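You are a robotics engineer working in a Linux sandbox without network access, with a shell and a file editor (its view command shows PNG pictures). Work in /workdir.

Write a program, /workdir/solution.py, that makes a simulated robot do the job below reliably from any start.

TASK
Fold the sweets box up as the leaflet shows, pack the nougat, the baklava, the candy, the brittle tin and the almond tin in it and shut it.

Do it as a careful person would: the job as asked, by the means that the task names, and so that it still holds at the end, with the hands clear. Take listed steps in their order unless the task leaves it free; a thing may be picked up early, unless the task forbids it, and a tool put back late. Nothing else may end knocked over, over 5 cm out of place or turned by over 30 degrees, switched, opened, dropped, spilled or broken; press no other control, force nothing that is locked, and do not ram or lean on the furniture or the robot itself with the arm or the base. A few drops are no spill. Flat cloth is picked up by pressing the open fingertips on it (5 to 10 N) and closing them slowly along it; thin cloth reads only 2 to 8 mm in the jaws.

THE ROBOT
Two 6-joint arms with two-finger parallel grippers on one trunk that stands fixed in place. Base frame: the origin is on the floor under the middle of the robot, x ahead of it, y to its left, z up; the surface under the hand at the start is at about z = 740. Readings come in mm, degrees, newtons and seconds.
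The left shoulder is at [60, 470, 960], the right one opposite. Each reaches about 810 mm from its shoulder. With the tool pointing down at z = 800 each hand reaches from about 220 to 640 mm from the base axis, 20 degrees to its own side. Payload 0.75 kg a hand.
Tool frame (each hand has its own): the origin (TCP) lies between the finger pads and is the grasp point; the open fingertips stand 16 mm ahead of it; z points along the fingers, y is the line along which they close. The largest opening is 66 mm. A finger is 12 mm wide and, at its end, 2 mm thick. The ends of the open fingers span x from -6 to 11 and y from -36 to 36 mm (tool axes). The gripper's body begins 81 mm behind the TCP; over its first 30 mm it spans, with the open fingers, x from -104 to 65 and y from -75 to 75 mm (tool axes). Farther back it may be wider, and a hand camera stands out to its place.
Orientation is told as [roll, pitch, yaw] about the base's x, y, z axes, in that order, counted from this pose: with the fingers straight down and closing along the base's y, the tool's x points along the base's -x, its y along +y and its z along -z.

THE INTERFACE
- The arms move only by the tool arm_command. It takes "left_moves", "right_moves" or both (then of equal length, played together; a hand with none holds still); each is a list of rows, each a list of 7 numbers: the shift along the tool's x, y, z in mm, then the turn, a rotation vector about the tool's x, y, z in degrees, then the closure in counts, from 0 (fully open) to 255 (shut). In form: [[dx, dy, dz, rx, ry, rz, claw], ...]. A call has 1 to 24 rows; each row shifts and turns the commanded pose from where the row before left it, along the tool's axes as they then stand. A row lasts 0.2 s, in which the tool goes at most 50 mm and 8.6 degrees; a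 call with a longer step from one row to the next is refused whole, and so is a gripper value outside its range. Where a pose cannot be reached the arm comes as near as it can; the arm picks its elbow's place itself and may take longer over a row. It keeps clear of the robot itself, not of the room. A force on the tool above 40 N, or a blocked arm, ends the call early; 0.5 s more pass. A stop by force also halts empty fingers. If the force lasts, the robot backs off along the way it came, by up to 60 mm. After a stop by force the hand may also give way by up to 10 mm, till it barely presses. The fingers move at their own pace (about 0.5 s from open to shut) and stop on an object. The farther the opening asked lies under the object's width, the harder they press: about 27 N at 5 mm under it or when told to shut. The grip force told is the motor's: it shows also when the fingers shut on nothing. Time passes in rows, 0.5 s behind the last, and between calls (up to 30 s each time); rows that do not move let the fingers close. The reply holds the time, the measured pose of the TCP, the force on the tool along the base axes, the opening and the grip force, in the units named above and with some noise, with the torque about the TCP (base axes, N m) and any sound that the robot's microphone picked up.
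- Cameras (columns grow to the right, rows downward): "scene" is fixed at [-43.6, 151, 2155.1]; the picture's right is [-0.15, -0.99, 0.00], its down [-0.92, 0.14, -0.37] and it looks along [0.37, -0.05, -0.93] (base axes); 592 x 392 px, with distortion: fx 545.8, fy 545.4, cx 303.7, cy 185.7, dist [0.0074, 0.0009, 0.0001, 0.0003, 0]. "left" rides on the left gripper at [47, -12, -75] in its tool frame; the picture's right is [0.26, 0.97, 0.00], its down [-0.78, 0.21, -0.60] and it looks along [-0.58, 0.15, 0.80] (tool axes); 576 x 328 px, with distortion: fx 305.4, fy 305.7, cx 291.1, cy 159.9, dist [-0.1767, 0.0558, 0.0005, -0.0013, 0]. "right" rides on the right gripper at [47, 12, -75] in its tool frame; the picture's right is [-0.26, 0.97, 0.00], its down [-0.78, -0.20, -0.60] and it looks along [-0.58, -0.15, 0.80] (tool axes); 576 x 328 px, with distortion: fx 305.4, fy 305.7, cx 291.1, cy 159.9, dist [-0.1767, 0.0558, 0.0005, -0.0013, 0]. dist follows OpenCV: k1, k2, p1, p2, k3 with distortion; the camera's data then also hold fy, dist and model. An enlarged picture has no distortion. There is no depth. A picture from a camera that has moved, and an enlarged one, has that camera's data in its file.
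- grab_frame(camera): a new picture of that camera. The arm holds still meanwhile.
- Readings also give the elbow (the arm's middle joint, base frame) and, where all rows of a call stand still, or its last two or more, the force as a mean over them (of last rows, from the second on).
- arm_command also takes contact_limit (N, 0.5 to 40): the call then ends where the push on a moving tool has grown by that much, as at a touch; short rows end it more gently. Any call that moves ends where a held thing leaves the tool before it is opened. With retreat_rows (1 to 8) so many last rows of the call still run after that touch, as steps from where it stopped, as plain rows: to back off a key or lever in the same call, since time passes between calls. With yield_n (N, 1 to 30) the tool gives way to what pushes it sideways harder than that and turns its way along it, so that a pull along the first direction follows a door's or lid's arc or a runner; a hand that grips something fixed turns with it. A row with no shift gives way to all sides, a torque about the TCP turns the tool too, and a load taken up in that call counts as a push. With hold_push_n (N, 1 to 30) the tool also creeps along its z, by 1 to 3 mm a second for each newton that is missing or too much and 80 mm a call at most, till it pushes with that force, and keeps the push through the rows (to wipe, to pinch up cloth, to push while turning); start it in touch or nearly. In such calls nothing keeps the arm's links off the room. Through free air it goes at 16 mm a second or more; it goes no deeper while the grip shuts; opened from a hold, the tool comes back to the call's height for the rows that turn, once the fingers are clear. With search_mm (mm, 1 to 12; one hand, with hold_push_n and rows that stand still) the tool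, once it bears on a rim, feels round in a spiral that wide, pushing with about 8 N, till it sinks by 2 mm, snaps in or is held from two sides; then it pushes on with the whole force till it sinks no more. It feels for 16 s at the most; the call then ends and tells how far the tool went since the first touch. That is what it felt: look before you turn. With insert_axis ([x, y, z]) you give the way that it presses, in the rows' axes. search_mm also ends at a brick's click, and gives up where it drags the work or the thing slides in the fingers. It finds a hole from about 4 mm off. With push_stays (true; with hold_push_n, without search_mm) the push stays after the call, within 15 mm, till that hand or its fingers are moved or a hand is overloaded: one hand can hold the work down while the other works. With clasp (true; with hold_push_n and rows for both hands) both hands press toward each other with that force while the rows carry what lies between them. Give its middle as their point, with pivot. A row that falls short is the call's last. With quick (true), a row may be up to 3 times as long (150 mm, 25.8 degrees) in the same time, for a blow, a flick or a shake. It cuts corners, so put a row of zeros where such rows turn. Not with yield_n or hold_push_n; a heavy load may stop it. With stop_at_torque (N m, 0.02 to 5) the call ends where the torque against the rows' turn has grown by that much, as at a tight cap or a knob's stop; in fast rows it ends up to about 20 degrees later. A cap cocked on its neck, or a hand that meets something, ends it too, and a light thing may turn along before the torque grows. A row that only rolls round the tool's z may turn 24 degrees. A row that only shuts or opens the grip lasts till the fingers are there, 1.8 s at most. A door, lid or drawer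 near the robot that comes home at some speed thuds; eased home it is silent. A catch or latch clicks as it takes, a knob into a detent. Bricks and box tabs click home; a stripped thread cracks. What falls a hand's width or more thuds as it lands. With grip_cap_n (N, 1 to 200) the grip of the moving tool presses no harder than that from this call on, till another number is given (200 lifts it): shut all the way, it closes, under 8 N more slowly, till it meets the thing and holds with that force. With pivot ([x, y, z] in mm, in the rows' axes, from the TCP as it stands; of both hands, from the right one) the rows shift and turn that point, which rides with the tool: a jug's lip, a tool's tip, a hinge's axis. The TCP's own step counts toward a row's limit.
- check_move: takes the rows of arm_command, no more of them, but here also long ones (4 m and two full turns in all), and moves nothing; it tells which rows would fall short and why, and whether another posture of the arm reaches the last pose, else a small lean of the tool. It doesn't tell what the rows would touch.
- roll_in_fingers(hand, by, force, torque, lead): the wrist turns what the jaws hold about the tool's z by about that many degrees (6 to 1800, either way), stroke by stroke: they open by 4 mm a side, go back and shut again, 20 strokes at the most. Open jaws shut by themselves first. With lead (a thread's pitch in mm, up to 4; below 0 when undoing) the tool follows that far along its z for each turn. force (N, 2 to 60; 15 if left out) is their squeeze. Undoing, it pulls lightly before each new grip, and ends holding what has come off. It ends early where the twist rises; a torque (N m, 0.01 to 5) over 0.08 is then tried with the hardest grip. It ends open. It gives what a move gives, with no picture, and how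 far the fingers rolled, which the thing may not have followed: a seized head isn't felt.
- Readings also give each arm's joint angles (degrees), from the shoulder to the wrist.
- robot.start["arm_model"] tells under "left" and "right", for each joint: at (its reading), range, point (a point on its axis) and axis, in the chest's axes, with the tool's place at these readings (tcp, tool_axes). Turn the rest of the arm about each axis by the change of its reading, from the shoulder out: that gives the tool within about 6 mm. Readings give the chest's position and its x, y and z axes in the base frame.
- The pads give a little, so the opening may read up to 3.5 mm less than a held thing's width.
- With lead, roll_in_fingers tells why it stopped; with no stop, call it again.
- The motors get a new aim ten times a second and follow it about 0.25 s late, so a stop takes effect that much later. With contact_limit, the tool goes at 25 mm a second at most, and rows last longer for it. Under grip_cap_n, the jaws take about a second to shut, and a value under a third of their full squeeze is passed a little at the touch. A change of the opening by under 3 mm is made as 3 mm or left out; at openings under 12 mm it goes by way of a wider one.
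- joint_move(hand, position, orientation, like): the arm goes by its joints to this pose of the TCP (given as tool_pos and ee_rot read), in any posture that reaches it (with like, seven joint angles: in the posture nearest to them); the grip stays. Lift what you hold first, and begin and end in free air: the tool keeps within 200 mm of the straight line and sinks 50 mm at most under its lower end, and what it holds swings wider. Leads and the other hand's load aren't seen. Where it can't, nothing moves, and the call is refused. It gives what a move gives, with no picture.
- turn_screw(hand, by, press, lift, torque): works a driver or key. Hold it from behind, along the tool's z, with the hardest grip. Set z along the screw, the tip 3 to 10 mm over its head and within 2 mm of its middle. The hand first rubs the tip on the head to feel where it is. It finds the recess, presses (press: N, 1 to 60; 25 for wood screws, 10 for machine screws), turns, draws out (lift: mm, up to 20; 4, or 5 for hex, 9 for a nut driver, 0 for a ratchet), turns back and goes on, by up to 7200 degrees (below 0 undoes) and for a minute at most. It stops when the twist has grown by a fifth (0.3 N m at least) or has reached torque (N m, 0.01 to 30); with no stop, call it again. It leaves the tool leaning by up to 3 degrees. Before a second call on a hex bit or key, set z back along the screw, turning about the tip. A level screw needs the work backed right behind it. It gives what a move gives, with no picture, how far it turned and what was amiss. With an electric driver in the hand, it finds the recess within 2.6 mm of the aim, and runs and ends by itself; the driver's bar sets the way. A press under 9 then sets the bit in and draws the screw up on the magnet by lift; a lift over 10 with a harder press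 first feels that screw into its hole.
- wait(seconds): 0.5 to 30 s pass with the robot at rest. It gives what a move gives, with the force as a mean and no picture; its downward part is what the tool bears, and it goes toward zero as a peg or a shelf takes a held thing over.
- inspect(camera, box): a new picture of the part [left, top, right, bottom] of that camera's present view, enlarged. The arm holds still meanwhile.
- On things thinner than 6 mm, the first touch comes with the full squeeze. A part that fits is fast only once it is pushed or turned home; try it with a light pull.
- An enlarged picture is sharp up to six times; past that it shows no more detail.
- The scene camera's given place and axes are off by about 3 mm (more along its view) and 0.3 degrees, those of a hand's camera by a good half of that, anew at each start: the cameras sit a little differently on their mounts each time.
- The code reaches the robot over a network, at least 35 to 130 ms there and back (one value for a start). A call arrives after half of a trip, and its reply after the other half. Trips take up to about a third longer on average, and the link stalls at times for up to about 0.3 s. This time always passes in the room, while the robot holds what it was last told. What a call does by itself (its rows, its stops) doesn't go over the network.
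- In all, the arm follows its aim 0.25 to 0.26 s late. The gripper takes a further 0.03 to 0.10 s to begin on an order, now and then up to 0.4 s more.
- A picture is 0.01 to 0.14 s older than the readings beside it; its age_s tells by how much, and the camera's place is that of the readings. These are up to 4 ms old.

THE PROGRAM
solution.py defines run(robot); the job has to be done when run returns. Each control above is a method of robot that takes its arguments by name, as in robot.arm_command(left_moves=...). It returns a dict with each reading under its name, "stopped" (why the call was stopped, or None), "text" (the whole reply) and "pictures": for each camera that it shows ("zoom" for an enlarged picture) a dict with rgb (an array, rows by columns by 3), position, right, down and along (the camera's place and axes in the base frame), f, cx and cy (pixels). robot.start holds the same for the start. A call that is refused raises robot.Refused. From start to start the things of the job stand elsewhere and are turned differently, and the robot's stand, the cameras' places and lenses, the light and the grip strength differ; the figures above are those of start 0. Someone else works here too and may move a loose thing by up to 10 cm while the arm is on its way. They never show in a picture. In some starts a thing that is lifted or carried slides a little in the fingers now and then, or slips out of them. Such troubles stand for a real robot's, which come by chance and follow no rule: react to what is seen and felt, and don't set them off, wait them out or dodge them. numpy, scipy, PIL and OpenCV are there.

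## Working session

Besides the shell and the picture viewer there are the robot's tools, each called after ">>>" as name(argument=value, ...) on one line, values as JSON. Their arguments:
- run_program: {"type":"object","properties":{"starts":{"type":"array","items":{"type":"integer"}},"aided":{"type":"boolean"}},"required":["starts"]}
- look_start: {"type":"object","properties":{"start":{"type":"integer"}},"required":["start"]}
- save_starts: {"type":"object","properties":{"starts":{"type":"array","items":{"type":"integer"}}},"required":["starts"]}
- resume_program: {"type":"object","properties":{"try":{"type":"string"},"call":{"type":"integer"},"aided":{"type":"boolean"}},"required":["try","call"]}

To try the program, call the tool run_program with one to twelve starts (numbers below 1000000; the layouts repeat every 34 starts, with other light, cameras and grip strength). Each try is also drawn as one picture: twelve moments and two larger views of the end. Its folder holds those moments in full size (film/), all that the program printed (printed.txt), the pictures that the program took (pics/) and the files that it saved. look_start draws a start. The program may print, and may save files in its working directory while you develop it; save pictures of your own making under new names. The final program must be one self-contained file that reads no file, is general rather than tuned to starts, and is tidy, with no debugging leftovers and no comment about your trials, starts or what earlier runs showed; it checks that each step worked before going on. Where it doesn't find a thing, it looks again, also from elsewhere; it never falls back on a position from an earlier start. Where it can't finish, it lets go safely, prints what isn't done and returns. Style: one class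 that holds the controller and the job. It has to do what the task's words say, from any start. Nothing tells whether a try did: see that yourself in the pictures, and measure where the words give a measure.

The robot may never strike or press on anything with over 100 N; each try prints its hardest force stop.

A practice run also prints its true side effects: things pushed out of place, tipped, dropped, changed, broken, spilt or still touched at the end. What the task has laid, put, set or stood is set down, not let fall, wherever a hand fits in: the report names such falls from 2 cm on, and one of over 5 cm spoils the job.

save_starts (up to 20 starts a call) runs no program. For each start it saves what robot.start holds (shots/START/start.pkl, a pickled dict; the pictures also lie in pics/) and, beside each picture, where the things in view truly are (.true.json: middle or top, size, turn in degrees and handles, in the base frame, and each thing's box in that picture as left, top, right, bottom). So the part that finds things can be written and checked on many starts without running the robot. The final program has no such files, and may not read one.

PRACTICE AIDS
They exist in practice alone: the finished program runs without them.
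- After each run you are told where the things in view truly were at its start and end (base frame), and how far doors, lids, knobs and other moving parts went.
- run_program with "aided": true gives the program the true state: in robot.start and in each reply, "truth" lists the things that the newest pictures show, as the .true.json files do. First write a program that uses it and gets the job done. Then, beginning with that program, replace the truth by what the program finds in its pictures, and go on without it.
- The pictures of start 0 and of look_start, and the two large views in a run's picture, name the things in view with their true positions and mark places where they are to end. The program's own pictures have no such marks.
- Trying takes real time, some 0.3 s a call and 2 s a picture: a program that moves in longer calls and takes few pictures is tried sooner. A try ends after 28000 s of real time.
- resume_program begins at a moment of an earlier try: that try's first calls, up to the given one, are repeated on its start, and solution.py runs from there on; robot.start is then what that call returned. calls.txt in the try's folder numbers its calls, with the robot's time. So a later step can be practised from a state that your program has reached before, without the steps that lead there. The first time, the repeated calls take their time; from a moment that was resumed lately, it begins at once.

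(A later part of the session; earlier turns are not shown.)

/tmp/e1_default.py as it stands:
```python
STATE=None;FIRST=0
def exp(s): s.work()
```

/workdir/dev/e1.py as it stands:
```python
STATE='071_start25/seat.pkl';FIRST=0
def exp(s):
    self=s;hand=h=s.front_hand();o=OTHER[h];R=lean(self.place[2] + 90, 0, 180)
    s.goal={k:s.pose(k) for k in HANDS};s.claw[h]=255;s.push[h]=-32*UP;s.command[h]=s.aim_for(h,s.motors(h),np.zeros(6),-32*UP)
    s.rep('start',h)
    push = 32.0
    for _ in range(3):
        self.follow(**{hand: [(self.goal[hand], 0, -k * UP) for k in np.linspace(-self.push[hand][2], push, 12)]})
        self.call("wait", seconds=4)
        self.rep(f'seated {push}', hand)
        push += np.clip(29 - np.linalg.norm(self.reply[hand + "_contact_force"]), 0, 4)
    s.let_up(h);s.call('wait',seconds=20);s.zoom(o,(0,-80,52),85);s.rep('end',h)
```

```bash
cd /workdir; cp /tmp/e1_default.py dev/e1.py; python3 dev/fin.py; cp dev/final.py solution.py; cp dev/final.py dev/final_v2.py; diff dev/final_v1.py solution.py; rm runs/071_*/recon.pkl; for s in 24 25 26 27 28 29 30 31 32 33; do OMP_NUM_THREADS=1 python3 dev/recon.py 071_start$s & done | sed 's/array//g; s/  */ /g' | cut -c1-250; wait; ls runs | sed 's/.*start//' | sort -nu | tail -3
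```

```text
unused in search_blank {'total'}
missing set() 2056 lines
['print("Trouble:", trouble)', 'print("Trouble:", trouble)', 'print(f"Stopped, because {trouble}. Not done: {\', \'.join(what for what, _ in steps[i:])}.")', 'print("The box is folded, packed and shut.")']
1630,1631c1630,1634
<         self.follow(**{hand: [(self.goal[hand], 0, -push * UP) for push in np.linspace(14, 32, 12)]})
<         self.call("wait", seconds=5)
---
>         push = 32.0
>         for _ in range(3):
>             self.follow(**{hand: [(self.goal[hand], 0, -k * UP) for k in np.linspace(-self.push[hand][2], push, 12)]})
>             self.call("wait", seconds=4)
>             push += np.clip(29 - np.linalg.norm(self.reply[hand + "_contact_force"]), 0, 4)
1660c1663,1664
<         What has less than a share (shadow) of the patch's brightness is only lit by the sweet, and is left out."""
---
>         What has less than a share (shadow) of the patch's brightness is only lit by the sweet, and is left out; so are
>         thin fringes, which arise where other colours meet."""
1661a1666,1667
>         if not 0 < size < 12:
>             return None
1664a1671,1672
>         solid = np.uint8(cv2.blur(np.float32(mask), (int(5 * size) + 3,) * 2) > 0.4)
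>         mask &= cv2.dilate(solid, None, iterations=int(2 * size) + 1)
1667c1675
<         if size < 0 or len(found) < 400 * size ** 2:
---
>         if len(found) < 400 * size ** 2:
071_start29 miss 0.29322065724042334 [354.9 -29.2 23.8] {'almond tin': ([ 532.1, -284.9, -0.7]), 'brittle tin': ([ 301.7, -372.9, -10.7]), 'candy': ([512.8, 229.7, 51.1]), 'baklava': ([497.3, 330.1, 103.8]), 'nougat': ([419.9, 344.5, 102.1])}
071_start28 miss 0.2991546571095762 [489.7 -54.4 21.6] {'almond tin': ([ 576.7, -313.7, 19.5]), 'brittle tin': ([ 377.3, -341.5, 1.2]), 'candy': ([458.6, 351.9, 152.8]), 'baklava': ([647.2, 206.7, 70.3]), 'nougat': ([544.5, 406.8, 59.6])}
071_start32 miss 0.2973693345089373 [ 391.8 -143. 25.6] {'almond tin': ([ 564. , -409.6, -0.8]), 'brittle tin': ([ 384.2, -413.9, -7.5]), 'candy': ([667.4, 220.8, 26.3]), 'baklava': ([330.3, 317.8, 35. ]), 'nougat': ([439.7, 374.6, 63.5])}
071_start25 miss 0.3055670904760902 [479.1 -37.9 9.2] {'almond tin': ([ 624.1, -267.2, 62.2]), 'brittle tin': ([ 444.2, -462.5, -7.7]), 'candy': ([327.5, 398.3, 56.1]), 'baklava': ([583.7, 459.6, 124.8]), 'nougat': ([541.3, 358. , 30.9])}
071_start33 miss 0.2845151194346855 [323.7 -13.2 12.3] {'almond tin': ([ 311.1, -401. , 9.1]), 'brittle tin': ([ 639.1, -212.2, 5.9]), 'candy': ([289.6, 412.5, 112.4]), 'baklava': ([403.6, 421.3, 48.3]), 'nougat': ([366.8, 606.5, 86. ])}
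071_start27 miss 0.33262945085676965 [347.6 21.5 -15.6] {'almond tin': ([ 522.3, -386.5, -6.5]), 'brittle tin': ([ 391.2, -387.9, -7.1]), 'candy': ([471.1, 423.1, -16.5]), 'baklava': ([601.7, 242.9, 78. ]), 'nougat': ([368.9, 423.7, 70.2])}
071_start26 miss 0.38944066300767793 [428.5 -30.2 11.4] {'almond tin': ([ 493.1, -404. , 33.4]), 'brittle tin': ([ 526.4, -315. , 13.2]), 'candy': ([410.3, 385.3, -22.9]), 'baklava': ([538.6, 510.2, 129.1]), 'nougat': ([557.2, 253.9, 149.4])}
071_start31 miss 0.4087723921570031 [394.6 -19. 22.9] {'almond tin': ([ 497.8, -274.9, 14.7]), 'brittle tin': ([ 411.7, -453.2, -3.8]), 'candy': ([465.4, 583.7, 132.4]), 'baklava': ([500.8, 235.2, 147.7]), 'nougat': ([476.4, 394.8, 155.8])}
071_start24 miss 0.333504386880699 [433.9 -27.1 160.6] {'almond tin': ([ 463.8, -439.9, -34.6]), 'brittle tin': ([ 591.7, -415.4, 12.2]), 'candy': ([436.7, 501.3, 14.4]), 'baklava': ([394.6, 278.2, 98.9]), 'nougat': ([599.5, 293.2, 63. ])}
071_start30 miss 0.29813922691970834 [468.1 -93.7 20. ] {'almond tin': ([ 586.9, -413.9, 85.5]), 'brittle tin': ([ 401.9, -434.7, -1.6]), 'candy': ([499.7, 314.4, 128.5]), 'baklava': ([533. , 463.6, 77.5]), 'nougat': ([390.5, 321. , 59.6])}
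154
155
157
```

>>> run_program(starts=[3400,3401,3402,3403,3404,3405,3406,3407,3408,3409,3410,3411])

```text
start 3400: the program ran to its end; ended at 2090 s after 1159 calls; force stops 1, the hardest at 40 N; side effects: none; picture: runs/075_start3400/film.png
truly, at the start (base frame, mm): sweets box middle [482.0, -75.0, 741.0], turned 25.0 degrees; nougat middle [338.0, 371.0, 750.0], turned -142.0 degrees; sweets box inside top [481.0, -74.0, 743.0], turned 25.0 degrees; baklava middle [515.0, 290.0, 750.0], turned 128.0 degrees; candy middle [539.0, 509.0, 750.0], turned 62.0 degrees; brittle tin middle [419.0, -350.0, 750.0], turned 176.0 degrees; almond tin middle [504.0, -422.0, 750.0], turned 51.0 degrees; sweets box left side middle [383.0, -122.0, 741.0], turned to 0.0 degrees (shut 90.0, open 0.0); sweets box left front ear middle [431.0, -221.0, 741.0], turned to -0.0 degrees (shut 90.0, open 0.0); sweets box lid flap middle [348.0, 207.0, 741.0], turned to 0.0 degrees (shut 90.0, open 0.0); sweets box lid middle [391.0, 118.0, 741.0], turned to 0.0 degrees (shut 90.0, open 0.0); sweets box left back ear middle [337.0, -24.0, 741.0], turned to 0.0 degrees (shut 90.0, open 0.0); sweets box front wall middle [529.0, -174.0, 741.0], turned to -0.0 degrees (shut 90.0, open 0.0); sweets box right lid wing middle [479.0, 163.0, 741.0], turned to 0.0 degrees (shut 90.0, open 0.0); sweets box wall top middle [541.0, -200.0, 741.0], turned to -0.0 degrees (shut 90.0, open 0.0); sweets box left lid wing middle [300.0, 78.0, 741.0], turned to 0.0 degrees (shut 90.0, open 0.0)
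truly, at the end (base frame, mm): sweets box middle [396.0, -15.0, 741.0], turned 1.0 degrees; nougat middle [342.0, 8.0, 753.0], turned -91.0 degrees; sweets box inside top [396.0, -14.0, 743.0], turned 1.0 degrees; baklava middle [392.0, 9.0, 753.0], turned 91.0 degrees; candy middle [441.0, 7.0, 753.0], turned 92.0 degrees; brittle tin middle [364.0, -51.0, 753.0], turned -120.0 degrees; almond tin middle [424.0, -52.0, 753.0], turned 110.0 degrees; sweets box wall top middle [397.0, -96.0, 792.0], turned to 89.5 degrees (shut 90.0, open 0.0); sweets box front wall middle [397.0, -100.0, 767.0], turned to 89.4 degrees (shut 90.0, open 0.0); sweets box inner wall middle [397.0, -92.0, 767.0], turned to 89.7 degrees (shut 90.0, open 0.0); sweets box lid flap middle [397.0, -88.0, 769.0], turned to 86.6 degrees (shut 90.0, open 0.0); sweets box lid middle [396.0, -8.0, 791.0], turned to 93.1 degrees (shut 90.0, open 0.0); sweets box right lid wing middle [475.0, -10.0, 771.0], turned to 90.6 degrees (shut 90.0, open 0.0); sweets box right side middle [480.0, -14.0, 767.0], turned to 89.6 degrees (shut 90.0, open 0.0); sweets box right back ear middle [451.0, 67.0, 767.0], turned to 89.4 degrees (shut 90.0, open 0.0); sweets box back wall middle [394.0, 70.0, 767.0], turned to 87.5 degrees (shut 90.0, open 0.0)
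truly, parts that move: sweets box left side turns from 90 (shut) to 0 (open) degrees: 0 at the start, 0 to 142.2 on the way, 89.6 at the end; sweets box left front ear turns from 90 (shut) to 0 (open) degrees: -0 at the start, -16.9 to 137.6 on the way, 89.6 at the end; sweets box lid flap turns from 90 (shut) to 0 (open) degrees: 0 at the start, 0 to 140.6 on the way, 86.6 at the end; sweets box lid turns from 90 (shut) to 0 (open) degrees: 0 at the start, -1.3 to 93.5 on the way, 93.1 at the end; sweets box left back ear turns from 90 (shut) to 0 (open) degrees: 0 at the start, -16.9 to 143.6 on the way, 89.4 at the end; sweets box front wall turns from 90 (shut) to 0 (open) degrees: -0 at the start, -0.2 to 91.2 on the way, 89.4 at the end; sweets box right lid wing turns from 90 (shut) to 0 (open) degrees: 0 at the start, 0 to 153.3 on the way, 90.6 at the end; sweets box wall top turns from 90 (shut) to 0 (open) degrees: -0 at the start, -0.2 to 90.9 on the way, 89.5 at the end
Trouble: stopped in row 4 (right hand): the force on the tool passed its limit at 40 N (the readings are from after the stop); the commanded pose is now the measured one
The box is folded, packed and shut.

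start 3401: the program ran to its end; ended at 2200 s after 1136 calls; force stops 0; side effects: none; picture: runs/075_start3401/film.png
truly, at the start (base frame, mm): sweets box middle [428.0, -40.0, 741.0], turned -3.0 degrees; nougat middle [507.0, 357.0, 750.0], turned 92.0 degrees; sweets box inside top [428.0, -38.0, 743.0], turned -3.0 degrees; baklava middle [657.0, 304.0, 750.0], turned 46.0 degrees; candy middle [648.0, 418.0, 750.0], turned -111.0 degrees; brittle tin middle [354.0, -309.0, 750.0], turned -163.0 degrees; almond tin middle [518.0, -294.0, 750.0], turned -60.0 degrees; sweets box left side middle [319.0, -34.0, 741.0], turned to 0.0 degrees (shut 90.0, open 0.0); sweets box left front ear middle [313.0, -144.0, 741.0], turned to -0.0 degrees (shut 90.0, open 0.0); sweets box front wall middle [422.0, -149.0, 741.0], turned to -0.0 degrees (shut 90.0, open 0.0); sweets box wall top middle [420.0, -178.0, 741.0], turned to -0.0 degrees (shut 90.0, open 0.0); sweets box inner wall middle [419.0, -206.0, 741.0], turned to 0.0 degrees (shut 90.0, open 0.0); sweets box left back ear middle [325.0, 74.0, 741.0], turned to 0.0 degrees (shut 90.0, open 0.0); sweets box back wall middle [434.0, 69.0, 741.0], turned to -0.0 degrees (shut 90.0, open 0.0); sweets box right side middle [537.0, -46.0, 741.0], turned to 0.0 degrees (shut 90.0, open 0.0); sweets box right front ear middle [531.0, -156.0, 741.0], turned to -0.0 degrees (shut 90.0, open 0.0)
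truly, at the end (base frame, mm): sweets box middle [398.0, -12.0, 741.0], turned 4.0 degrees; nougat middle [346.0, 10.0, 753.0], turned 92.0 degrees; sweets box inside top [398.0, -10.0, 743.0], turned 4.0 degrees; baklava middle [396.0, 13.0, 753.0], turned 94.0 degrees; candy middle [447.0, 14.0, 753.0], turned -85.0 degrees; brittle tin middle [370.0, -53.0, 753.0], turned -109.0 degrees; almond tin middle [433.0, -47.0, 753.0], turned -21.0 degrees; sweets box wall top middle [404.0, -93.0, 792.0], turned to 89.4 degrees (shut 90.0, open 0.0); sweets box front wall middle [404.0, -96.0, 767.0], turned to 89.4 degrees (shut 90.0, open 0.0); sweets box inner wall middle [403.0, -89.0, 767.0], turned to 89.7 degrees (shut 90.0, open 0.0); sweets box lid flap middle [403.0, -84.0, 768.0], turned to 86.1 degrees (shut 90.0, open 0.0); sweets box lid middle [397.0, -5.0, 790.0], turned to 93.6 degrees (shut 90.0, open 0.0); sweets box right back ear middle [448.0, 73.0, 767.0], turned to 89.4 degrees (shut 90.0, open 0.0); sweets box right lid wing middle [475.0, -2.0, 771.0], turned to 96.2 degrees (shut 90.0, open 0.0); sweets box right side middle [482.0, -6.0, 767.0], turned to 89.5 degrees (shut 90.0, open 0.0); sweets box back wall middle [391.0, 73.0, 767.0], turned to 87.6 degrees (shut 90.0, open 0.0)
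truly, parts that move: sweets box left side turns from 90 (shut) to 0 (open) degrees: 0 at the start, 0 to 141.7 on the way, 89.5 at the end; sweets box left front ear turns from 90 (shut) to 0 (open) degrees: -0 at the start, -14.9 to 138.8 on the way, 89.6 at the end; sweets box front wall turns from 90 (shut) to 0 (open) degrees: -0 at the start, -0.3 to 91.3 on the way, 89.4 at the end; sweets box wall top turns from 90 (shut) to 0 (open) degrees: -0 at the start, -0.8 to 90.8 on the way, 89.4 at the end; sweets box inner wall turns from 90 (shut) to 0 (open) degrees: 0 at the start, 0 to 123.1 on the way, 89.7 at the end; sweets box left back ear turns from 90 (shut) to 0 (open) degrees: 0 at the start, -14.9 to 142.3 on the way, 89.4 at the end; sweets box back wall turns from 90 (shut) to 0 (open) degrees: -0 at the start, -0.8 to 90.4 on the way, 87.6 at the end; sweets box right side turns from 90 (shut) to 0 (open) degrees: 0 at the start, 0 to 141.5 on the way, 89.5 at the end
Trouble: a pose is out of reach
Trouble: stopped in row 4 (left hand): the arm was blocked; the commanded pose is now the measured one
The box is folded, packed and shut.

start 3402: the program ran to its end; ended at 2108 s after 1102 calls; force stops 1, the hardest at 40 N; side effects: none; picture: runs/075_start3402/film.png
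truly, at the start (base frame, mm): sweets box middle [303.0, -140.0, 741.0], turned 3.0 degrees; nougat middle [383.0, 300.0, 750.0], turned -71.0 degrees; sweets box inside top [302.0, -139.0, 743.0], turned 3.0 degrees; baklava middle [519.0, 355.0, 750.0], turned -150.0 degrees; candy middle [454.0, 217.0, 750.0], turned -14.0 degrees; brittle tin middle [315.0, -461.0, 750.0], turned -64.0 degrees; almond tin middle [511.0, -445.0, 750.0], turned -58.0 degrees; sweets box right side middle [412.0, -134.0, 741.0], turned to 0.0 degrees (shut 90.0, open 0.0); sweets box right front ear middle [418.0, -244.0, 741.0], turned to -0.0 degrees (shut 90.0, open 0.0); sweets box front wall middle [309.0, -250.0, 741.0], turned to -0.0 degrees (shut 90.0, open 0.0); sweets box wall top middle [311.0, -278.0, 741.0], turned to -0.0 degrees (shut 90.0, open 0.0); sweets box inner wall middle [312.0, -306.0, 741.0], turned to -0.0 degrees (shut 90.0, open 0.0); sweets box right back ear middle [405.0, -25.0, 741.0], turned to 0.0 degrees (shut 90.0, open 0.0); sweets box lid middle [290.0, 72.0, 741.0], turned to 0.0 degrees (shut 90.0, open 0.0); sweets box right lid wing middle [388.0, 82.0, 741.0], turned to 0.0 degrees (shut 90.0, open 0.0); sweets box lid flap middle [284.0, 172.0, 741.0], turned to 0.0 degrees (shut 90.0, open 0.0)
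truly, at the end (base frame, mm): sweets box middle [392.0, -11.0, 741.0], turned -3.0 degrees; nougat middle [342.0, 18.0, 753.0], turned -94.0 degrees; sweets box inside top [392.0, -9.0, 743.0], turned -3.0 degrees; baklava middle [392.0, 16.0, 753.0], turned -93.0 degrees; candy middle [439.0, 13.0, 753.0], turned -93.0 degrees; brittle tin middle [358.0, -49.0, 753.0], turned 1.0 degrees; almond tin middle [421.0, -49.0, 753.0], turned 2.0 degrees; sweets box wall top middle [389.0, -92.0, 791.0], turned to 90.6 degrees (shut 90.0, open 0.0); sweets box front wall middle [389.0, -95.0, 767.0], turned to 89.4 degrees (shut 90.0, open 0.0); sweets box inner wall middle [389.0, -88.0, 767.0], turned to 88.5 degrees (shut 90.0, open 0.0); sweets box lid flap middle [389.0, -84.0, 768.0], turned to 86.1 degrees (shut 90.0, open 0.0); sweets box lid middle [393.0, -4.0, 790.0], turned to 93.6 degrees (shut 90.0, open 0.0); sweets box right side middle [476.0, -15.0, 767.0], turned to 89.5 degrees (shut 90.0, open 0.0); sweets box right lid wing middle [472.0, -10.0, 770.0], turned to 90.1 degrees (shut 90.0, open 0.0); sweets box back wall middle [396.0, 74.0, 767.0], turned to 87.5 degrees (shut 90.0, open 0.0); sweets box right back ear middle [452.0, 67.0, 767.0], turned to 89.4 degrees (shut 90.0, open 0.0)
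truly, parts that move: sweets box right side turns from 90 (shut) to 0 (open) degrees: 0 at the start, 0 to 141.2 on the way, 89.5 at the end; sweets box right front ear turns from 90 (shut) to 0 (open) degrees: -0 at the start, -13.7 to 139.7 on the way, 89.6 at the end; sweets box front wall turns from 90 (shut) to 0 (open) degrees: -0 at the start, -0.4 to 91 on the way, 89.4 at the end; sweets box wall top turns from 90 (shut) to 0 (open) degrees: -0 at the start, -0.7 to 92 on the way, 90.6 at the end; sweets box inner wall turns from 90 (shut) to 0 (open) degrees: -0 at the start, -0 to 123.4 on the way, 88.5 at the end; sweets box right back ear turns from 90 (shut) to 0 (open) degrees: 0 at the start, -13.7 to 143.2 on the way, 89.4 at the end; sweets box lid turns from 90 (shut) to 0 (open) degrees: 0 at the start, -0.1 to 93.8 on the way, 93.6 at the end; sweets box right lid wing turns from 90 (shut) to 0 (open) degrees: 0 at the start, 0 to 152.2 on the way, 90.1 at the end
Trouble: stopped in row 7 (left hand): the force on the tool passed its limit at 40 N (the readings are from after the stop); the commanded pose is now the measured one
The box is folded, packed and shut.

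start 3403: the program ran to its end; ended at 1980 s after 1039 calls; force stops 0; side effects: none; picture: runs/075_start3403/film.png
truly, at the start (base frame, mm): sweets box middle [423.0, -103.0, 741.0], turned 21.0 degrees; nougat middle [331.0, 434.0, 750.0], turned 170.0 degrees; sweets box inside top [422.0, -101.0, 743.0], turned 21.0 degrees; baklava middle [628.0, 374.0, 750.0], turned 176.0 degrees; candy middle [586.0, 287.0, 750.0], turned -53.0 degrees; brittle tin middle [580.0, -418.0, 750.0], turned 142.0 degrees; almond tin middle [492.0, -411.0, 750.0], turned 4.0 degrees; sweets box lid flap middle [311.0, 189.0, 741.0], turned to 0.0 degrees (shut 90.0, open 0.0); sweets box lid middle [347.0, 96.0, 741.0], turned to -0.0 degrees (shut 90.0, open 0.0); sweets box left lid wing middle [253.0, 64.0, 741.0], turned to 0.0 degrees (shut 90.0, open 0.0); sweets box right lid wing middle [438.0, 135.0, 741.0], turned to 0.0 degrees (shut 90.0, open 0.0); sweets box left side middle [321.0, -142.0, 741.0], turned to 0.0 degrees (shut 90.0, open 0.0); sweets box back wall middle [384.0, -1.0, 741.0], turned to -0.0 degrees (shut 90.0, open 0.0); sweets box left back ear middle [282.0, -40.0, 741.0], turned to 0.0 degrees (shut 90.0, open 0.0); sweets box left front ear middle [360.0, -244.0, 741.0], turned to -0.0 degrees (shut 90.0, open 0.0); sweets box right back ear middle [486.0, 38.0, 741.0], turned to 0.0 degrees (shut 90.0, open 0.0)
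truly, at the end (base frame, mm): sweets box middle [392.0, -14.0, 741.0], turned -1.0 degrees; nougat middle [342.0, 12.0, 753.0], turned 89.0 degrees; sweets box inside top [392.0, -13.0, 743.0], turned -1.0 degrees; baklava middle [390.0, 12.0, 753.0], turned -91.0 degrees; candy middle [438.0, 10.0, 753.0], turned -91.0 degrees; brittle tin middle [358.0, -52.0, 753.0], turned -140.0 degrees; almond tin middle [423.0, -52.0, 753.0], turned 66.0 degrees; sweets box wall top middle [391.0, -95.0, 792.0], turned to 89.7 degrees (shut 90.0, open 0.0); sweets box front wall middle [391.0, -99.0, 767.0], turned to 89.4 degrees (shut 90.0, open 0.0); sweets box inner wall middle [391.0, -91.0, 767.0], turned to 89.5 degrees (shut 90.0, open 0.0); sweets box lid flap middle [391.0, -87.0, 770.0], turned to 86.9 degrees (shut 90.0, open 0.0); sweets box lid middle [392.0, -7.0, 791.0], turned to 92.8 degrees (shut 90.0, open 0.0); sweets box right lid wing middle [472.0, -11.0, 772.0], turned to 87.8 degrees (shut 90.0, open 0.0); sweets box right side middle [476.0, -15.0, 767.0], turned to 89.4 degrees (shut 90.0, open 0.0); sweets box right back ear middle [449.0, 66.0, 767.0], turned to 89.4 degrees (shut 90.0, open 0.0); sweets box back wall middle [393.0, 71.0, 767.0], turned to 87.5 degrees (shut 90.0, open 0.0)
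truly, parts that move: sweets box lid flap turns from 90 (shut) to 0 (open) degrees: 0 at the start, 0 to 138.8 on the way, 86.9 at the end; sweets box lid turns from 90 (shut) to 0 (open) degrees: -0 at the start, -0.1 to 93.2 on the way, 92.8 at the end; sweets box left lid wing turns from 90 (shut) to 0 (open) degrees: 0 at the start, 0 to 155.8 on the way, 89.5 at the end; sweets box right lid wing turns from 90 (shut) to 0 (open) degrees: 0 at the start, 0 to 147.5 on the way, 87.8 at the end; sweets box left side turns from 90 (shut) to 0 (open) degrees: 0 at the start, 0 to 141.5 on the way, 89.4 at the end; sweets box back wall turns from 90 (shut) to 0 (open) degrees: -0 at the start, -0.6 to 90.5 on the way, 87.5 at the end; sweets box left back ear turns from 90 (shut) to 0 (open) degrees: 0 at the start, -14.4 to 141.1 on the way, 89.4 at the end; sweets box left front ear turns from 90 (shut) to 0 (open) degrees: -0 at the start, -14.5 to 139.1 on the way, 89.6 at the end
The box is folded, packed and shut.

start 3404: the program ran to its end; ended at 2095 s after 1130 calls; force stops 1, the hardest at 40 N; side effects: none; picture: runs/075_start3404/film.png
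truly, at the start (base frame, mm): sweets box middle [414.0, -98.0, 741.0], turned 27.0 degrees; nougat middle [386.0, 256.0, 750.0], turned -177.0 degrees; sweets box inside top [414.0, -96.0, 743.0], turned 27.0 degrees; baklava middle [591.0, 215.0, 750.0], turned 97.0 degrees; candy middle [352.0, 359.0, 750.0], turned -146.0 degrees; brittle tin middle [602.0, -431.0, 750.0], turned 141.0 degrees; almond tin middle [373.0, -366.0, 750.0], turned 87.0 degrees; sweets box left front ear middle [367.0, -245.0, 741.0], turned to -0.0 degrees (shut 90.0, open 0.0); sweets box left side middle [317.0, -147.0, 741.0], turned to 0.0 degrees (shut 90.0, open 0.0); sweets box front wall middle [464.0, -195.0, 741.0], turned to -0.0 degrees (shut 90.0, open 0.0); sweets box lid middle [317.0, 92.0, 741.0], turned to -0.0 degrees (shut 90.0, open 0.0); sweets box wall top middle [477.0, -220.0, 741.0], turned to -0.0 degrees (shut 90.0, open 0.0); sweets box inner wall middle [490.0, -245.0, 741.0], turned to -0.0 degrees (shut 90.0, open 0.0); sweets box right lid wing middle [404.0, 140.0, 741.0], turned to 0.0 degrees (shut 90.0, open 0.0); sweets box back wall middle [365.0, 0.0, 741.0], turned to -0.0 degrees (shut 90.0, open 0.0); sweets box lid flap middle [272.0, 181.0, 741.0], turned to 0.0 degrees (shut 90.0, open 0.0)
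truly, at the end (base frame, mm): sweets box middle [394.0, -9.0, 741.0], turned 3.0 degrees; nougat middle [341.0, 12.0, 753.0], turned 91.0 degrees; sweets box inside top [394.0, -7.0, 743.0], turned 3.0 degrees; baklava middle [391.0, 17.0, 753.0], turned 93.0 degrees; candy middle [440.0, 17.0, 753.0], turned 91.0 degrees; brittle tin middle [361.0, -51.0, 753.0], turned -132.0 degrees; almond tin middle [424.0, -47.0, 753.0], turned 147.0 degrees; sweets box wall top middle [398.0, -90.0, 792.0], turned to 89.0 degrees (shut 90.0, open 0.0); sweets box front wall middle [398.0, -93.0, 767.0], turned to 89.4 degrees (shut 90.0, open 0.0); sweets box inner wall middle [398.0, -86.0, 767.0], turned to 90.1 degrees (shut 90.0, open 0.0); sweets box lid flap middle [398.0, -82.0, 768.0], turned to 86.1 degrees (shut 90.0, open 0.0); sweets box lid middle [393.0, -2.0, 790.0], turned to 93.6 degrees (shut 90.0, open 0.0); sweets box right side middle [478.0, -5.0, 767.0], turned to 89.5 degrees (shut 90.0, open 0.0); sweets box right lid wing middle [474.0, 0.0, 770.0], turned to 87.9 degrees (shut 90.0, open 0.0); sweets box right back ear middle [446.0, 75.0, 767.0], turned to 89.4 degrees (shut 90.0, open 0.0); sweets box back wall middle [389.0, 76.0, 767.0], turned to 87.5 degrees (shut 90.0, open 0.0)
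truly, parts that move: sweets box left front ear turns from 90 (shut) to 0 (open) degrees: -0 at the start, -16.9 to 139.6 on the way, 89.6 at the end; sweets box left side turns from 90 (shut) to 0 (open) degrees: 0 at the start, 0 to 142.3 on the way, 89.5 at the end; sweets box front wall turns from 90 (shut) to 0 (open) degrees: -0 at the start, -0.3 to 91 on the way, 89.4 at the end; sweets box lid turns from 90 (shut) to 0 (open) degrees: -0 at the start, -0.1 to 93.6 on the way, 93.6 at the end; sweets box wall top turns from 90 (shut) to 0 (open) degrees: -0 at the start, -0.1 to 90.4 on the way, 89 at the end; sweets box inner wall turns from 90 (shut) to 0 (open) degrees: -0 at the start, -0.1 to 122.6 on the way, 90.1 at the end; sweets box right lid wing turns from 90 (shut) to 0 (open) degrees: 0 at the start, 0 to 146.8 on the way, 87.9 at the end; sweets box back wall turns from 90 (shut) to 0 (open) degrees: -0 at the start, -1.4 to 89.8 on the way, 87.5 at the end
Trouble: stopped in row 8 (left hand): the force on the tool passed its limit at 40 N (the readings are from after the stop); the commanded pose is now the measured one
The box is folded, packed and shut.

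start 3405: the program ran to its end; ended at 1962 s after 1023 calls; force stops 0; side effects: none; picture: runs/075_start3405/film.png
truly, at the start (base frame, mm): sweets box middle [478.0, 0.0, 741.0], turned 15.0 degrees; nougat middle [563.0, 474.0, 750.0], turned 143.0 degrees; sweets box inside top [477.0, 2.0, 743.0], turned 15.0 degrees; baklava middle [387.0, 409.0, 750.0], turned 61.0 degrees; candy middle [654.0, 238.0, 750.0], turned 67.0 degrees; brittle tin middle [634.0, -243.0, 750.0], turned 42.0 degrees; almond tin middle [565.0, -384.0, 750.0], turned 97.0 degrees; sweets box left front ear middle [401.0, -135.0, 741.0], turned to -0.0 degrees (shut 90.0, open 0.0); sweets box left lid wing middle [325.0, 183.0, 741.0], turned to 0.0 degrees (shut 90.0, open 0.0); sweets box lid middle [421.0, 206.0, 741.0], turned to 0.0 degrees (shut 90.0, open 0.0); sweets box wall top middle [514.0, -133.0, 741.0], turned to -0.0 degrees (shut 90.0, open 0.0); sweets box front wall middle [506.0, -105.0, 741.0], turned to -0.0 degrees (shut 90.0, open 0.0); sweets box left side middle [372.0, -29.0, 741.0], turned to 0.0 degrees (shut 90.0, open 0.0); sweets box inner wall middle [521.0, -160.0, 741.0], turned to -0.0 degrees (shut 90.0, open 0.0); sweets box back wall middle [449.0, 105.0, 741.0], turned to -0.0 degrees (shut 90.0, open 0.0); sweets box left back ear middle [344.0, 76.0, 741.0], turned to 0.0 degrees (shut 90.0, open 0.0)
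truly, at the end (base frame, mm): sweets box middle [412.0, -14.0, 741.0], turned 0.0 degrees; nougat middle [361.0, 11.0, 753.0], turned 90.0 degrees; sweets box inside top [412.0, -12.0, 743.0], turned 0.0 degrees; baklava middle [412.0, 9.0, 753.0], turned 90.0 degrees; candy middle [457.0, 8.0, 753.0], turned 91.0 degrees; brittle tin middle [380.0, -54.0, 753.0], turned 105.0 degrees; almond tin middle [443.0, -51.0, 753.0], turned 165.0 degrees; sweets box wall top middle [412.0, -95.0, 792.0], turned to 89.2 degrees (shut 90.0, open 0.0); sweets box front wall middle [413.0, -98.0, 767.0], turned to 89.4 degrees (shut 90.0, open 0.0); sweets box inner wall middle [412.0, -91.0, 767.0], turned to 90.0 degrees (shut 90.0, open 0.0); sweets box lid middle [412.0, -7.0, 789.0], turned to 93.6 degrees (shut 90.0, open 0.0); sweets box back wall middle [412.0, 72.0, 767.0], turned to 87.9 degrees (shut 90.0, open 0.0); sweets box right back ear middle [468.0, 68.0, 767.0], turned to 89.5 degrees (shut 90.0, open 0.0); sweets box right side middle [496.0, -13.0, 767.0], turned to 89.5 degrees (shut 90.0, open 0.0); sweets box right lid wing middle [492.0, -9.0, 770.0], turned to 89.1 degrees (shut 90.0, open 0.0); sweets box left lid wing middle [332.0, -10.0, 770.0], turned to 89.1 degrees (shut 90.0, open 0.0)
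truly, parts that move: sweets box left front ear turns from 90 (shut) to 0 (open) degrees: -0 at the start, -24.3 to 139.1 on the way, 89.6 at the end; sweets box left lid wing turns from 90 (shut) to 0 (open) degrees: 0 at the start, 0 to 154.9 on the way, 89.1 at the end; sweets box lid turns from 90 (shut) to 0 (open) degrees: 0 at the start, -0.2 to 93.6 on the way, 93.6 at the end; sweets box wall top turns from 90 (shut) to 0 (open) degrees: -0 at the start, -0.2 to 90.6 on the way, 89.2 at the end; sweets box front wall turns from 90 (shut) to 0 (open) degrees: -0 at the start, -0.4 to 90.8 on the way, 89.4 at the end; sweets box left side turns from 90 (shut) to 0 (open) degrees: 0 at the start, 0 to 144.9 on the way, 89.5 at the end; sweets box inner wall turns from 90 (shut) to 0 (open) degrees: -0 at the start, -0 to 122.6 on the way, 90 at the end; sweets box back wall turns from 90 (shut) to 0 (open) degrees: -0 at the start, -1 to 90.4 on the way, 87.9 at the end
The box is folded, packed and shut.

start 3406: the program ran to its end; ended at 1988 s after 1030 calls; force stops 0; side effects: none; picture: runs/075_start3406/film.png
truly, at the start (base frame, mm): sweets box middle [399.0, -68.0, 741.0], turned 21.0 degrees; nougat middle [361.0, 519.0, 750.0], turned -159.0 degrees; sweets box inside top [398.0, -66.0, 743.0], turned 21.0 degrees; baklava middle [676.0, 336.0, 750.0], turned -5.0 degrees; candy middle [454.0, 353.0, 750.0], turned 44.0 degrees; brittle tin middle [434.0, -457.0, 750.0], turned 131.0 degrees; almond tin middle [477.0, -344.0, 750.0], turned 132.0 degrees; sweets box left side middle [297.0, -107.0, 741.0], turned to 0.0 degrees (shut 90.0, open 0.0); sweets box left front ear middle [337.0, -210.0, 741.0],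 turned to -0.0 degrees (shut 90.0, open 0.0); sweets box front wall middle [438.0, -170.0, 741.0], turned to -0.0 degrees (shut 90.0, open 0.0); sweets box left back ear middle [258.0, -6.0, 741.0], turned to 0.0 degrees (shut 90.0, open 0.0); sweets box wall top middle [449.0, -196.0, 741.0], turned to -0.0 degrees (shut 90.0, open 0.0); sweets box back wall middle [359.0, 34.0, 741.0], turned to -0.0 degrees (shut 90.0, open 0.0); sweets box inner wall middle [459.0, -222.0, 741.0], turned to -0.0 degrees (shut 90.0, open 0.0); sweets box right side middle [500.0, -28.0, 741.0], turned to -0.0 degrees (shut 90.0, open 0.0); sweets box right lid wing middle [412.0, 170.0, 741.0], turned to 0.0 degrees (shut 90.0, open 0.0)
truly, at the end (base frame, mm): sweets box middle [388.0, -9.0, 741.0], turned 3.0 degrees; nougat middle [337.0, 16.0, 753.0], turned -88.0 degrees; sweets box inside top [388.0, -7.0, 743.0], turned 3.0 degrees; baklava middle [384.0, 19.0, 753.0], turned -88.0 degrees; candy middle [433.0, 19.0, 753.0], turned 92.0 degrees; brittle tin middle [357.0, -47.0, 753.0], turned -139.0 degrees; almond tin middle [419.0, -43.0, 753.0], turned 173.0 degrees; sweets box wall top middle [392.0, -89.0, 791.0], turned to 90.7 degrees (shut 90.0, open 0.0); sweets box front wall middle [392.0, -93.0, 767.0], turned to 89.4 degrees (shut 90.0, open 0.0); sweets box inner wall middle [392.0, -86.0, 767.0], turned to 88.5 degrees (shut 90.0, open 0.0); sweets box lid flap middle [391.0, -81.0, 768.0], turned to 86.1 degrees (shut 90.0, open 0.0); sweets box lid middle [388.0, -1.0, 790.0], turned to 93.6 degrees (shut 90.0, open 0.0); sweets box right side middle [472.0, -5.0, 767.0], turned to 89.6 degrees (shut 90.0, open 0.0); sweets box right lid wing middle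 [468.0, -1.0, 770.0], turned to 88.3 degrees (shut 90.0, open 0.0); sweets box right back ear middle [441.0, 75.0, 767.0], turned to 89.4 degrees (shut 90.0, open 0.0); sweets box back wall middle [384.0, 77.0, 767.0], turned to 87.5 degrees (shut 90.0, open 0.0)
truly, parts that move: sweets box left side turns from 90 (shut) to 0 (open) degrees: 0 at the start, 0 to 140.2 on the way, 89.6 at the end; sweets box left front ear turns from 90 (shut) to 0 (open) degrees: -0 at the start, -11.6 to 140.9 on the way, 89.6 at the end; sweets box front wall turns from 90 (shut) to 0 (open) degrees: -0 at the start, -0.3 to 90.8 on the way, 89.4 at the end; sweets box left back ear turns from 90 (shut) to 0 (open) degrees: 0 at the start, -11.6 to 142 on the way, 89.4 at the end; sweets box wall top turns from 90 (shut) to 0 (open) degrees: -0 at the start, -0.5 to 92.1 on the way, 90.7 at the end; sweets box back wall turns from 90 (shut) to 0 (open) degrees: -0 at the start, -1.1 to 90.5 on the way, 87.5 at the end; sweets box inner wall turns from 90 (shut) to 0 (open) degrees: -0 at the start, -0 to 123.2 on the way, 88.5 at the end; sweets box right side turns from 90 (shut) to 0 (open) degrees: -0 at the start, -0 to 142 on the way, 89.6 at the end
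Trouble: the nougat is not where it was
The box is folded, packed and shut.

start 3407: the program ran to its end; ended at 2219 s after 1098 calls; force stops 1, the hardest at 40 N; side effects: none; picture: runs/075_start3407/film.png
truly, at the start (base frame, mm): sweets box middle [457.0, -113.0, 741.0], turned 36.0 degrees; nougat middle [585.0, 304.0, 750.0], turned 9.0 degrees; sweets box inside top [456.0, -111.0, 743.0], turned 36.0 degrees; baklava middle [565.0, 401.0, 750.0], turned 62.0 degrees; candy middle [440.0, 248.0, 750.0], turned 5.0 degrees; brittle tin middle [571.0, -394.0, 750.0], turned -145.0 degrees; almond tin middle [340.0, -349.0, 750.0], turned -32.0 degrees; sweets box left side middle [369.0, -177.0, 741.0], turned to 0.0 degrees (shut 90.0, open 0.0); sweets box right lid wing middle [409.0, 121.0, 741.0], turned to 0.0 degrees (shut 90.0, open 0.0); sweets box left front ear middle [434.0, -266.0, 741.0], turned to -0.0 degrees (shut 90.0, open 0.0); sweets box lid flap middle [272.0, 140.0, 741.0], turned to 0.0 degrees (shut 90.0, open 0.0); sweets box left back ear middle [305.0, -89.0, 741.0], turned to 0.0 degrees (shut 90.0, open 0.0); sweets box lid middle [331.0, 60.0, 741.0], turned to -0.0 degrees (shut 90.0, open 0.0); sweets box front wall middle [522.0, -201.0, 741.0], turned to -0.0 degrees (shut 90.0, open 0.0); sweets box wall top middle [538.0, -224.0, 741.0], turned to -0.0 degrees (shut 90.0, open 0.0); sweets box back wall middle [392.0, -24.0, 741.0], turned to -0.0 degrees (shut 90.0, open 0.0)
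truly, at the end (base frame, mm): sweets box middle [392.0, -13.0, 741.0], turned 3.0 degrees; nougat middle [342.0, 9.0, 753.0], turned 93.0 degrees; sweets box inside top [392.0, -11.0, 743.0], turned 3.0 degrees; baklava middle [389.0, 14.0, 753.0], turned 92.0 degrees; candy middle [435.0, 18.0, 753.0], turned 93.0 degrees; brittle tin middle [361.0, -52.0, 753.0], turned -54.0 degrees; almond tin middle [423.0, -48.0, 753.0], turned 24.0 degrees; sweets box wall top middle [396.0, -94.0, 792.0], turned to 89.9 degrees (shut 90.0, open 0.0); sweets box front wall middle [397.0, -97.0, 767.0], turned to 89.4 degrees (shut 90.0, open 0.0); sweets box inner wall middle [396.0, -90.0, 767.0], turned to 89.3 degrees (shut 90.0, open 0.0); sweets box lid middle [391.0, -6.0, 789.0], turned to 94.0 degrees (shut 90.0, open 0.0); sweets box right back ear middle [443.0, 71.0, 767.0], turned to 89.4 degrees (shut 90.0, open 0.0); sweets box right side middle [476.0, -8.0, 767.0], turned to 89.5 degrees (shut 90.0, open 0.0); sweets box right lid wing middle [471.0, -4.0, 770.0], turned to 91.0 degrees (shut 90.0, open 0.0); sweets box back wall middle [387.0, 72.0, 767.0], turned to 87.6 degrees (shut 90.0, open 0.0); sweets box left side middle [308.0, -18.0, 767.0], turned to 89.5 degrees (shut 90.0, open 0.0)
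truly, parts that move: sweets box left side turns from 90 (shut) to 0 (open) degrees: 0 at the start, 0 to 143.6 on the way, 89.5 at the end; sweets box right lid wing turns from 90 (shut) to 0 (open) degrees: 0 at the start, 0 to 154.3 on the way, 91 at the end; sweets box left front ear turns from 90 (shut) to 0 (open) degrees: -0 at the start, -20.8 to 138.6 on the way, 89.6 at the end; sweets box lid flap turns from 90 (shut) to 0 (open) degrees: 0 at the start, 0 to 133.2 on the way, 85.7 at the end; sweets box left back ear turns from 90 (shut) to 0 (open) degrees: 0 at the start, -20.8 to 141.9 on the way, 89.4 at the end; sweets box lid turns from 90 (shut) to 0 (open) degrees: -0 at the start, -0.7 to 94 on the way, 94 at the end; sweets box front wall turns from 90 (shut) to 0 (open) degrees: -0 at the start, -0.2 to 90.7 on the way, 89.4 at the end; sweets box wall top turns from 90 (shut) to 0 (open) degrees: -0 at the start, -0.3 to 91.3 on the way, 89.9 at the end
Trouble: stopped in row 2 (right hand): the force on the tool passed its limit at 40 N (the readings are from after the stop); the commanded pose is now the measured one
The box is folded, packed and shut.

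start 3408: the program ran to its end; ended at 2062 s after 1083 calls; force stops 0; side effects: none; picture: runs/075_start3408/film.png
truly, at the start (base frame, mm): sweets box middle [441.0, 46.0, 741.0], turned 28.0 degrees; nougat middle [506.0, 397.0, 750.0], turned -5.0 degrees; sweets box inside top [441.0, 47.0, 743.0], turned 28.0 degrees; baklava middle [548.0, 292.0, 750.0], turned 43.0 degrees; candy middle [632.0, 431.0, 750.0], turned -73.0 degrees; brittle tin middle [363.0, -302.0, 750.0], turned 104.0 degrees; almond tin middle [349.0, -422.0, 750.0], turned -95.0 degrees; sweets box left side middle [345.0, -5.0, 741.0], turned to 0.0 degrees (shut 90.0, open 0.0); sweets box left front ear middle [396.0, -102.0, 741.0], turned to -0.0 degrees (shut 90.0, open 0.0); sweets box lid middle [342.0, 235.0, 741.0], turned to -0.0 degrees (shut 90.0, open 0.0); sweets box back wall middle [390.0, 143.0, 741.0], turned to -0.0 degrees (shut 90.0, open 0.0); sweets box right lid wing middle [428.0, 283.0, 741.0], turned to 0.0 degrees (shut 90.0, open 0.0); sweets box left lid wing middle [253.0, 191.0, 741.0], turned to 0.0 degrees (shut 90.0, open 0.0); sweets box lid flap middle [295.0, 322.0, 741.0], turned to 0.0 degrees (shut 90.0, open 0.0); sweets box front wall middle [492.0, -51.0, 741.0], turned to -0.0 degrees (shut 90.0, open 0.0); sweets box left back ear middle [294.0, 91.0, 741.0], turned to 0.0 degrees (shut 90.0, open 0.0)
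truly, at the end (base frame, mm): sweets box middle [394.0, -16.0, 741.0], turned 2.0 degrees; nougat middle [343.0, 7.0, 753.0], turned 91.0 degrees; sweets box inside top [394.0, -14.0, 743.0], turned 2.0 degrees; baklava middle [393.0, 9.0, 753.0], turned 91.0 degrees; candy middle [437.0, 11.0, 753.0], turned -89.0 degrees; brittle tin middle [363.0, -55.0, 753.0], turned 167.0 degrees; almond tin middle [423.0, -53.0, 753.0], turned -45.0 degrees; sweets box wall top middle [396.0, -97.0, 791.0], turned to 90.6 degrees (shut 90.0, open 0.0); sweets box front wall middle [397.0, -100.0, 767.0], turned to 89.4 degrees (shut 90.0, open 0.0); sweets box inner wall middle [396.0, -93.0, 767.0], turned to 88.6 degrees (shut 90.0, open 0.0); sweets box lid middle [394.0, -9.0, 789.0], turned to 93.6 degrees (shut 90.0, open 0.0); sweets box right side middle [478.0, -13.0, 767.0], turned to 89.6 degrees (shut 90.0, open 0.0); sweets box right lid wing middle [473.0, -9.0, 770.0], turned to 91.5 degrees (shut 90.0, open 0.0); sweets box right back ear middle [448.0, 67.0, 767.0], turned to 89.5 degrees (shut 90.0, open 0.0); sweets box back wall middle [391.0, 69.0, 767.0], turned to 88.0 degrees (shut 90.0, open 0.0); sweets box left lid wing middle [314.0, -14.0, 770.0], turned to 87.9 degrees (shut 90.0, open 0.0)
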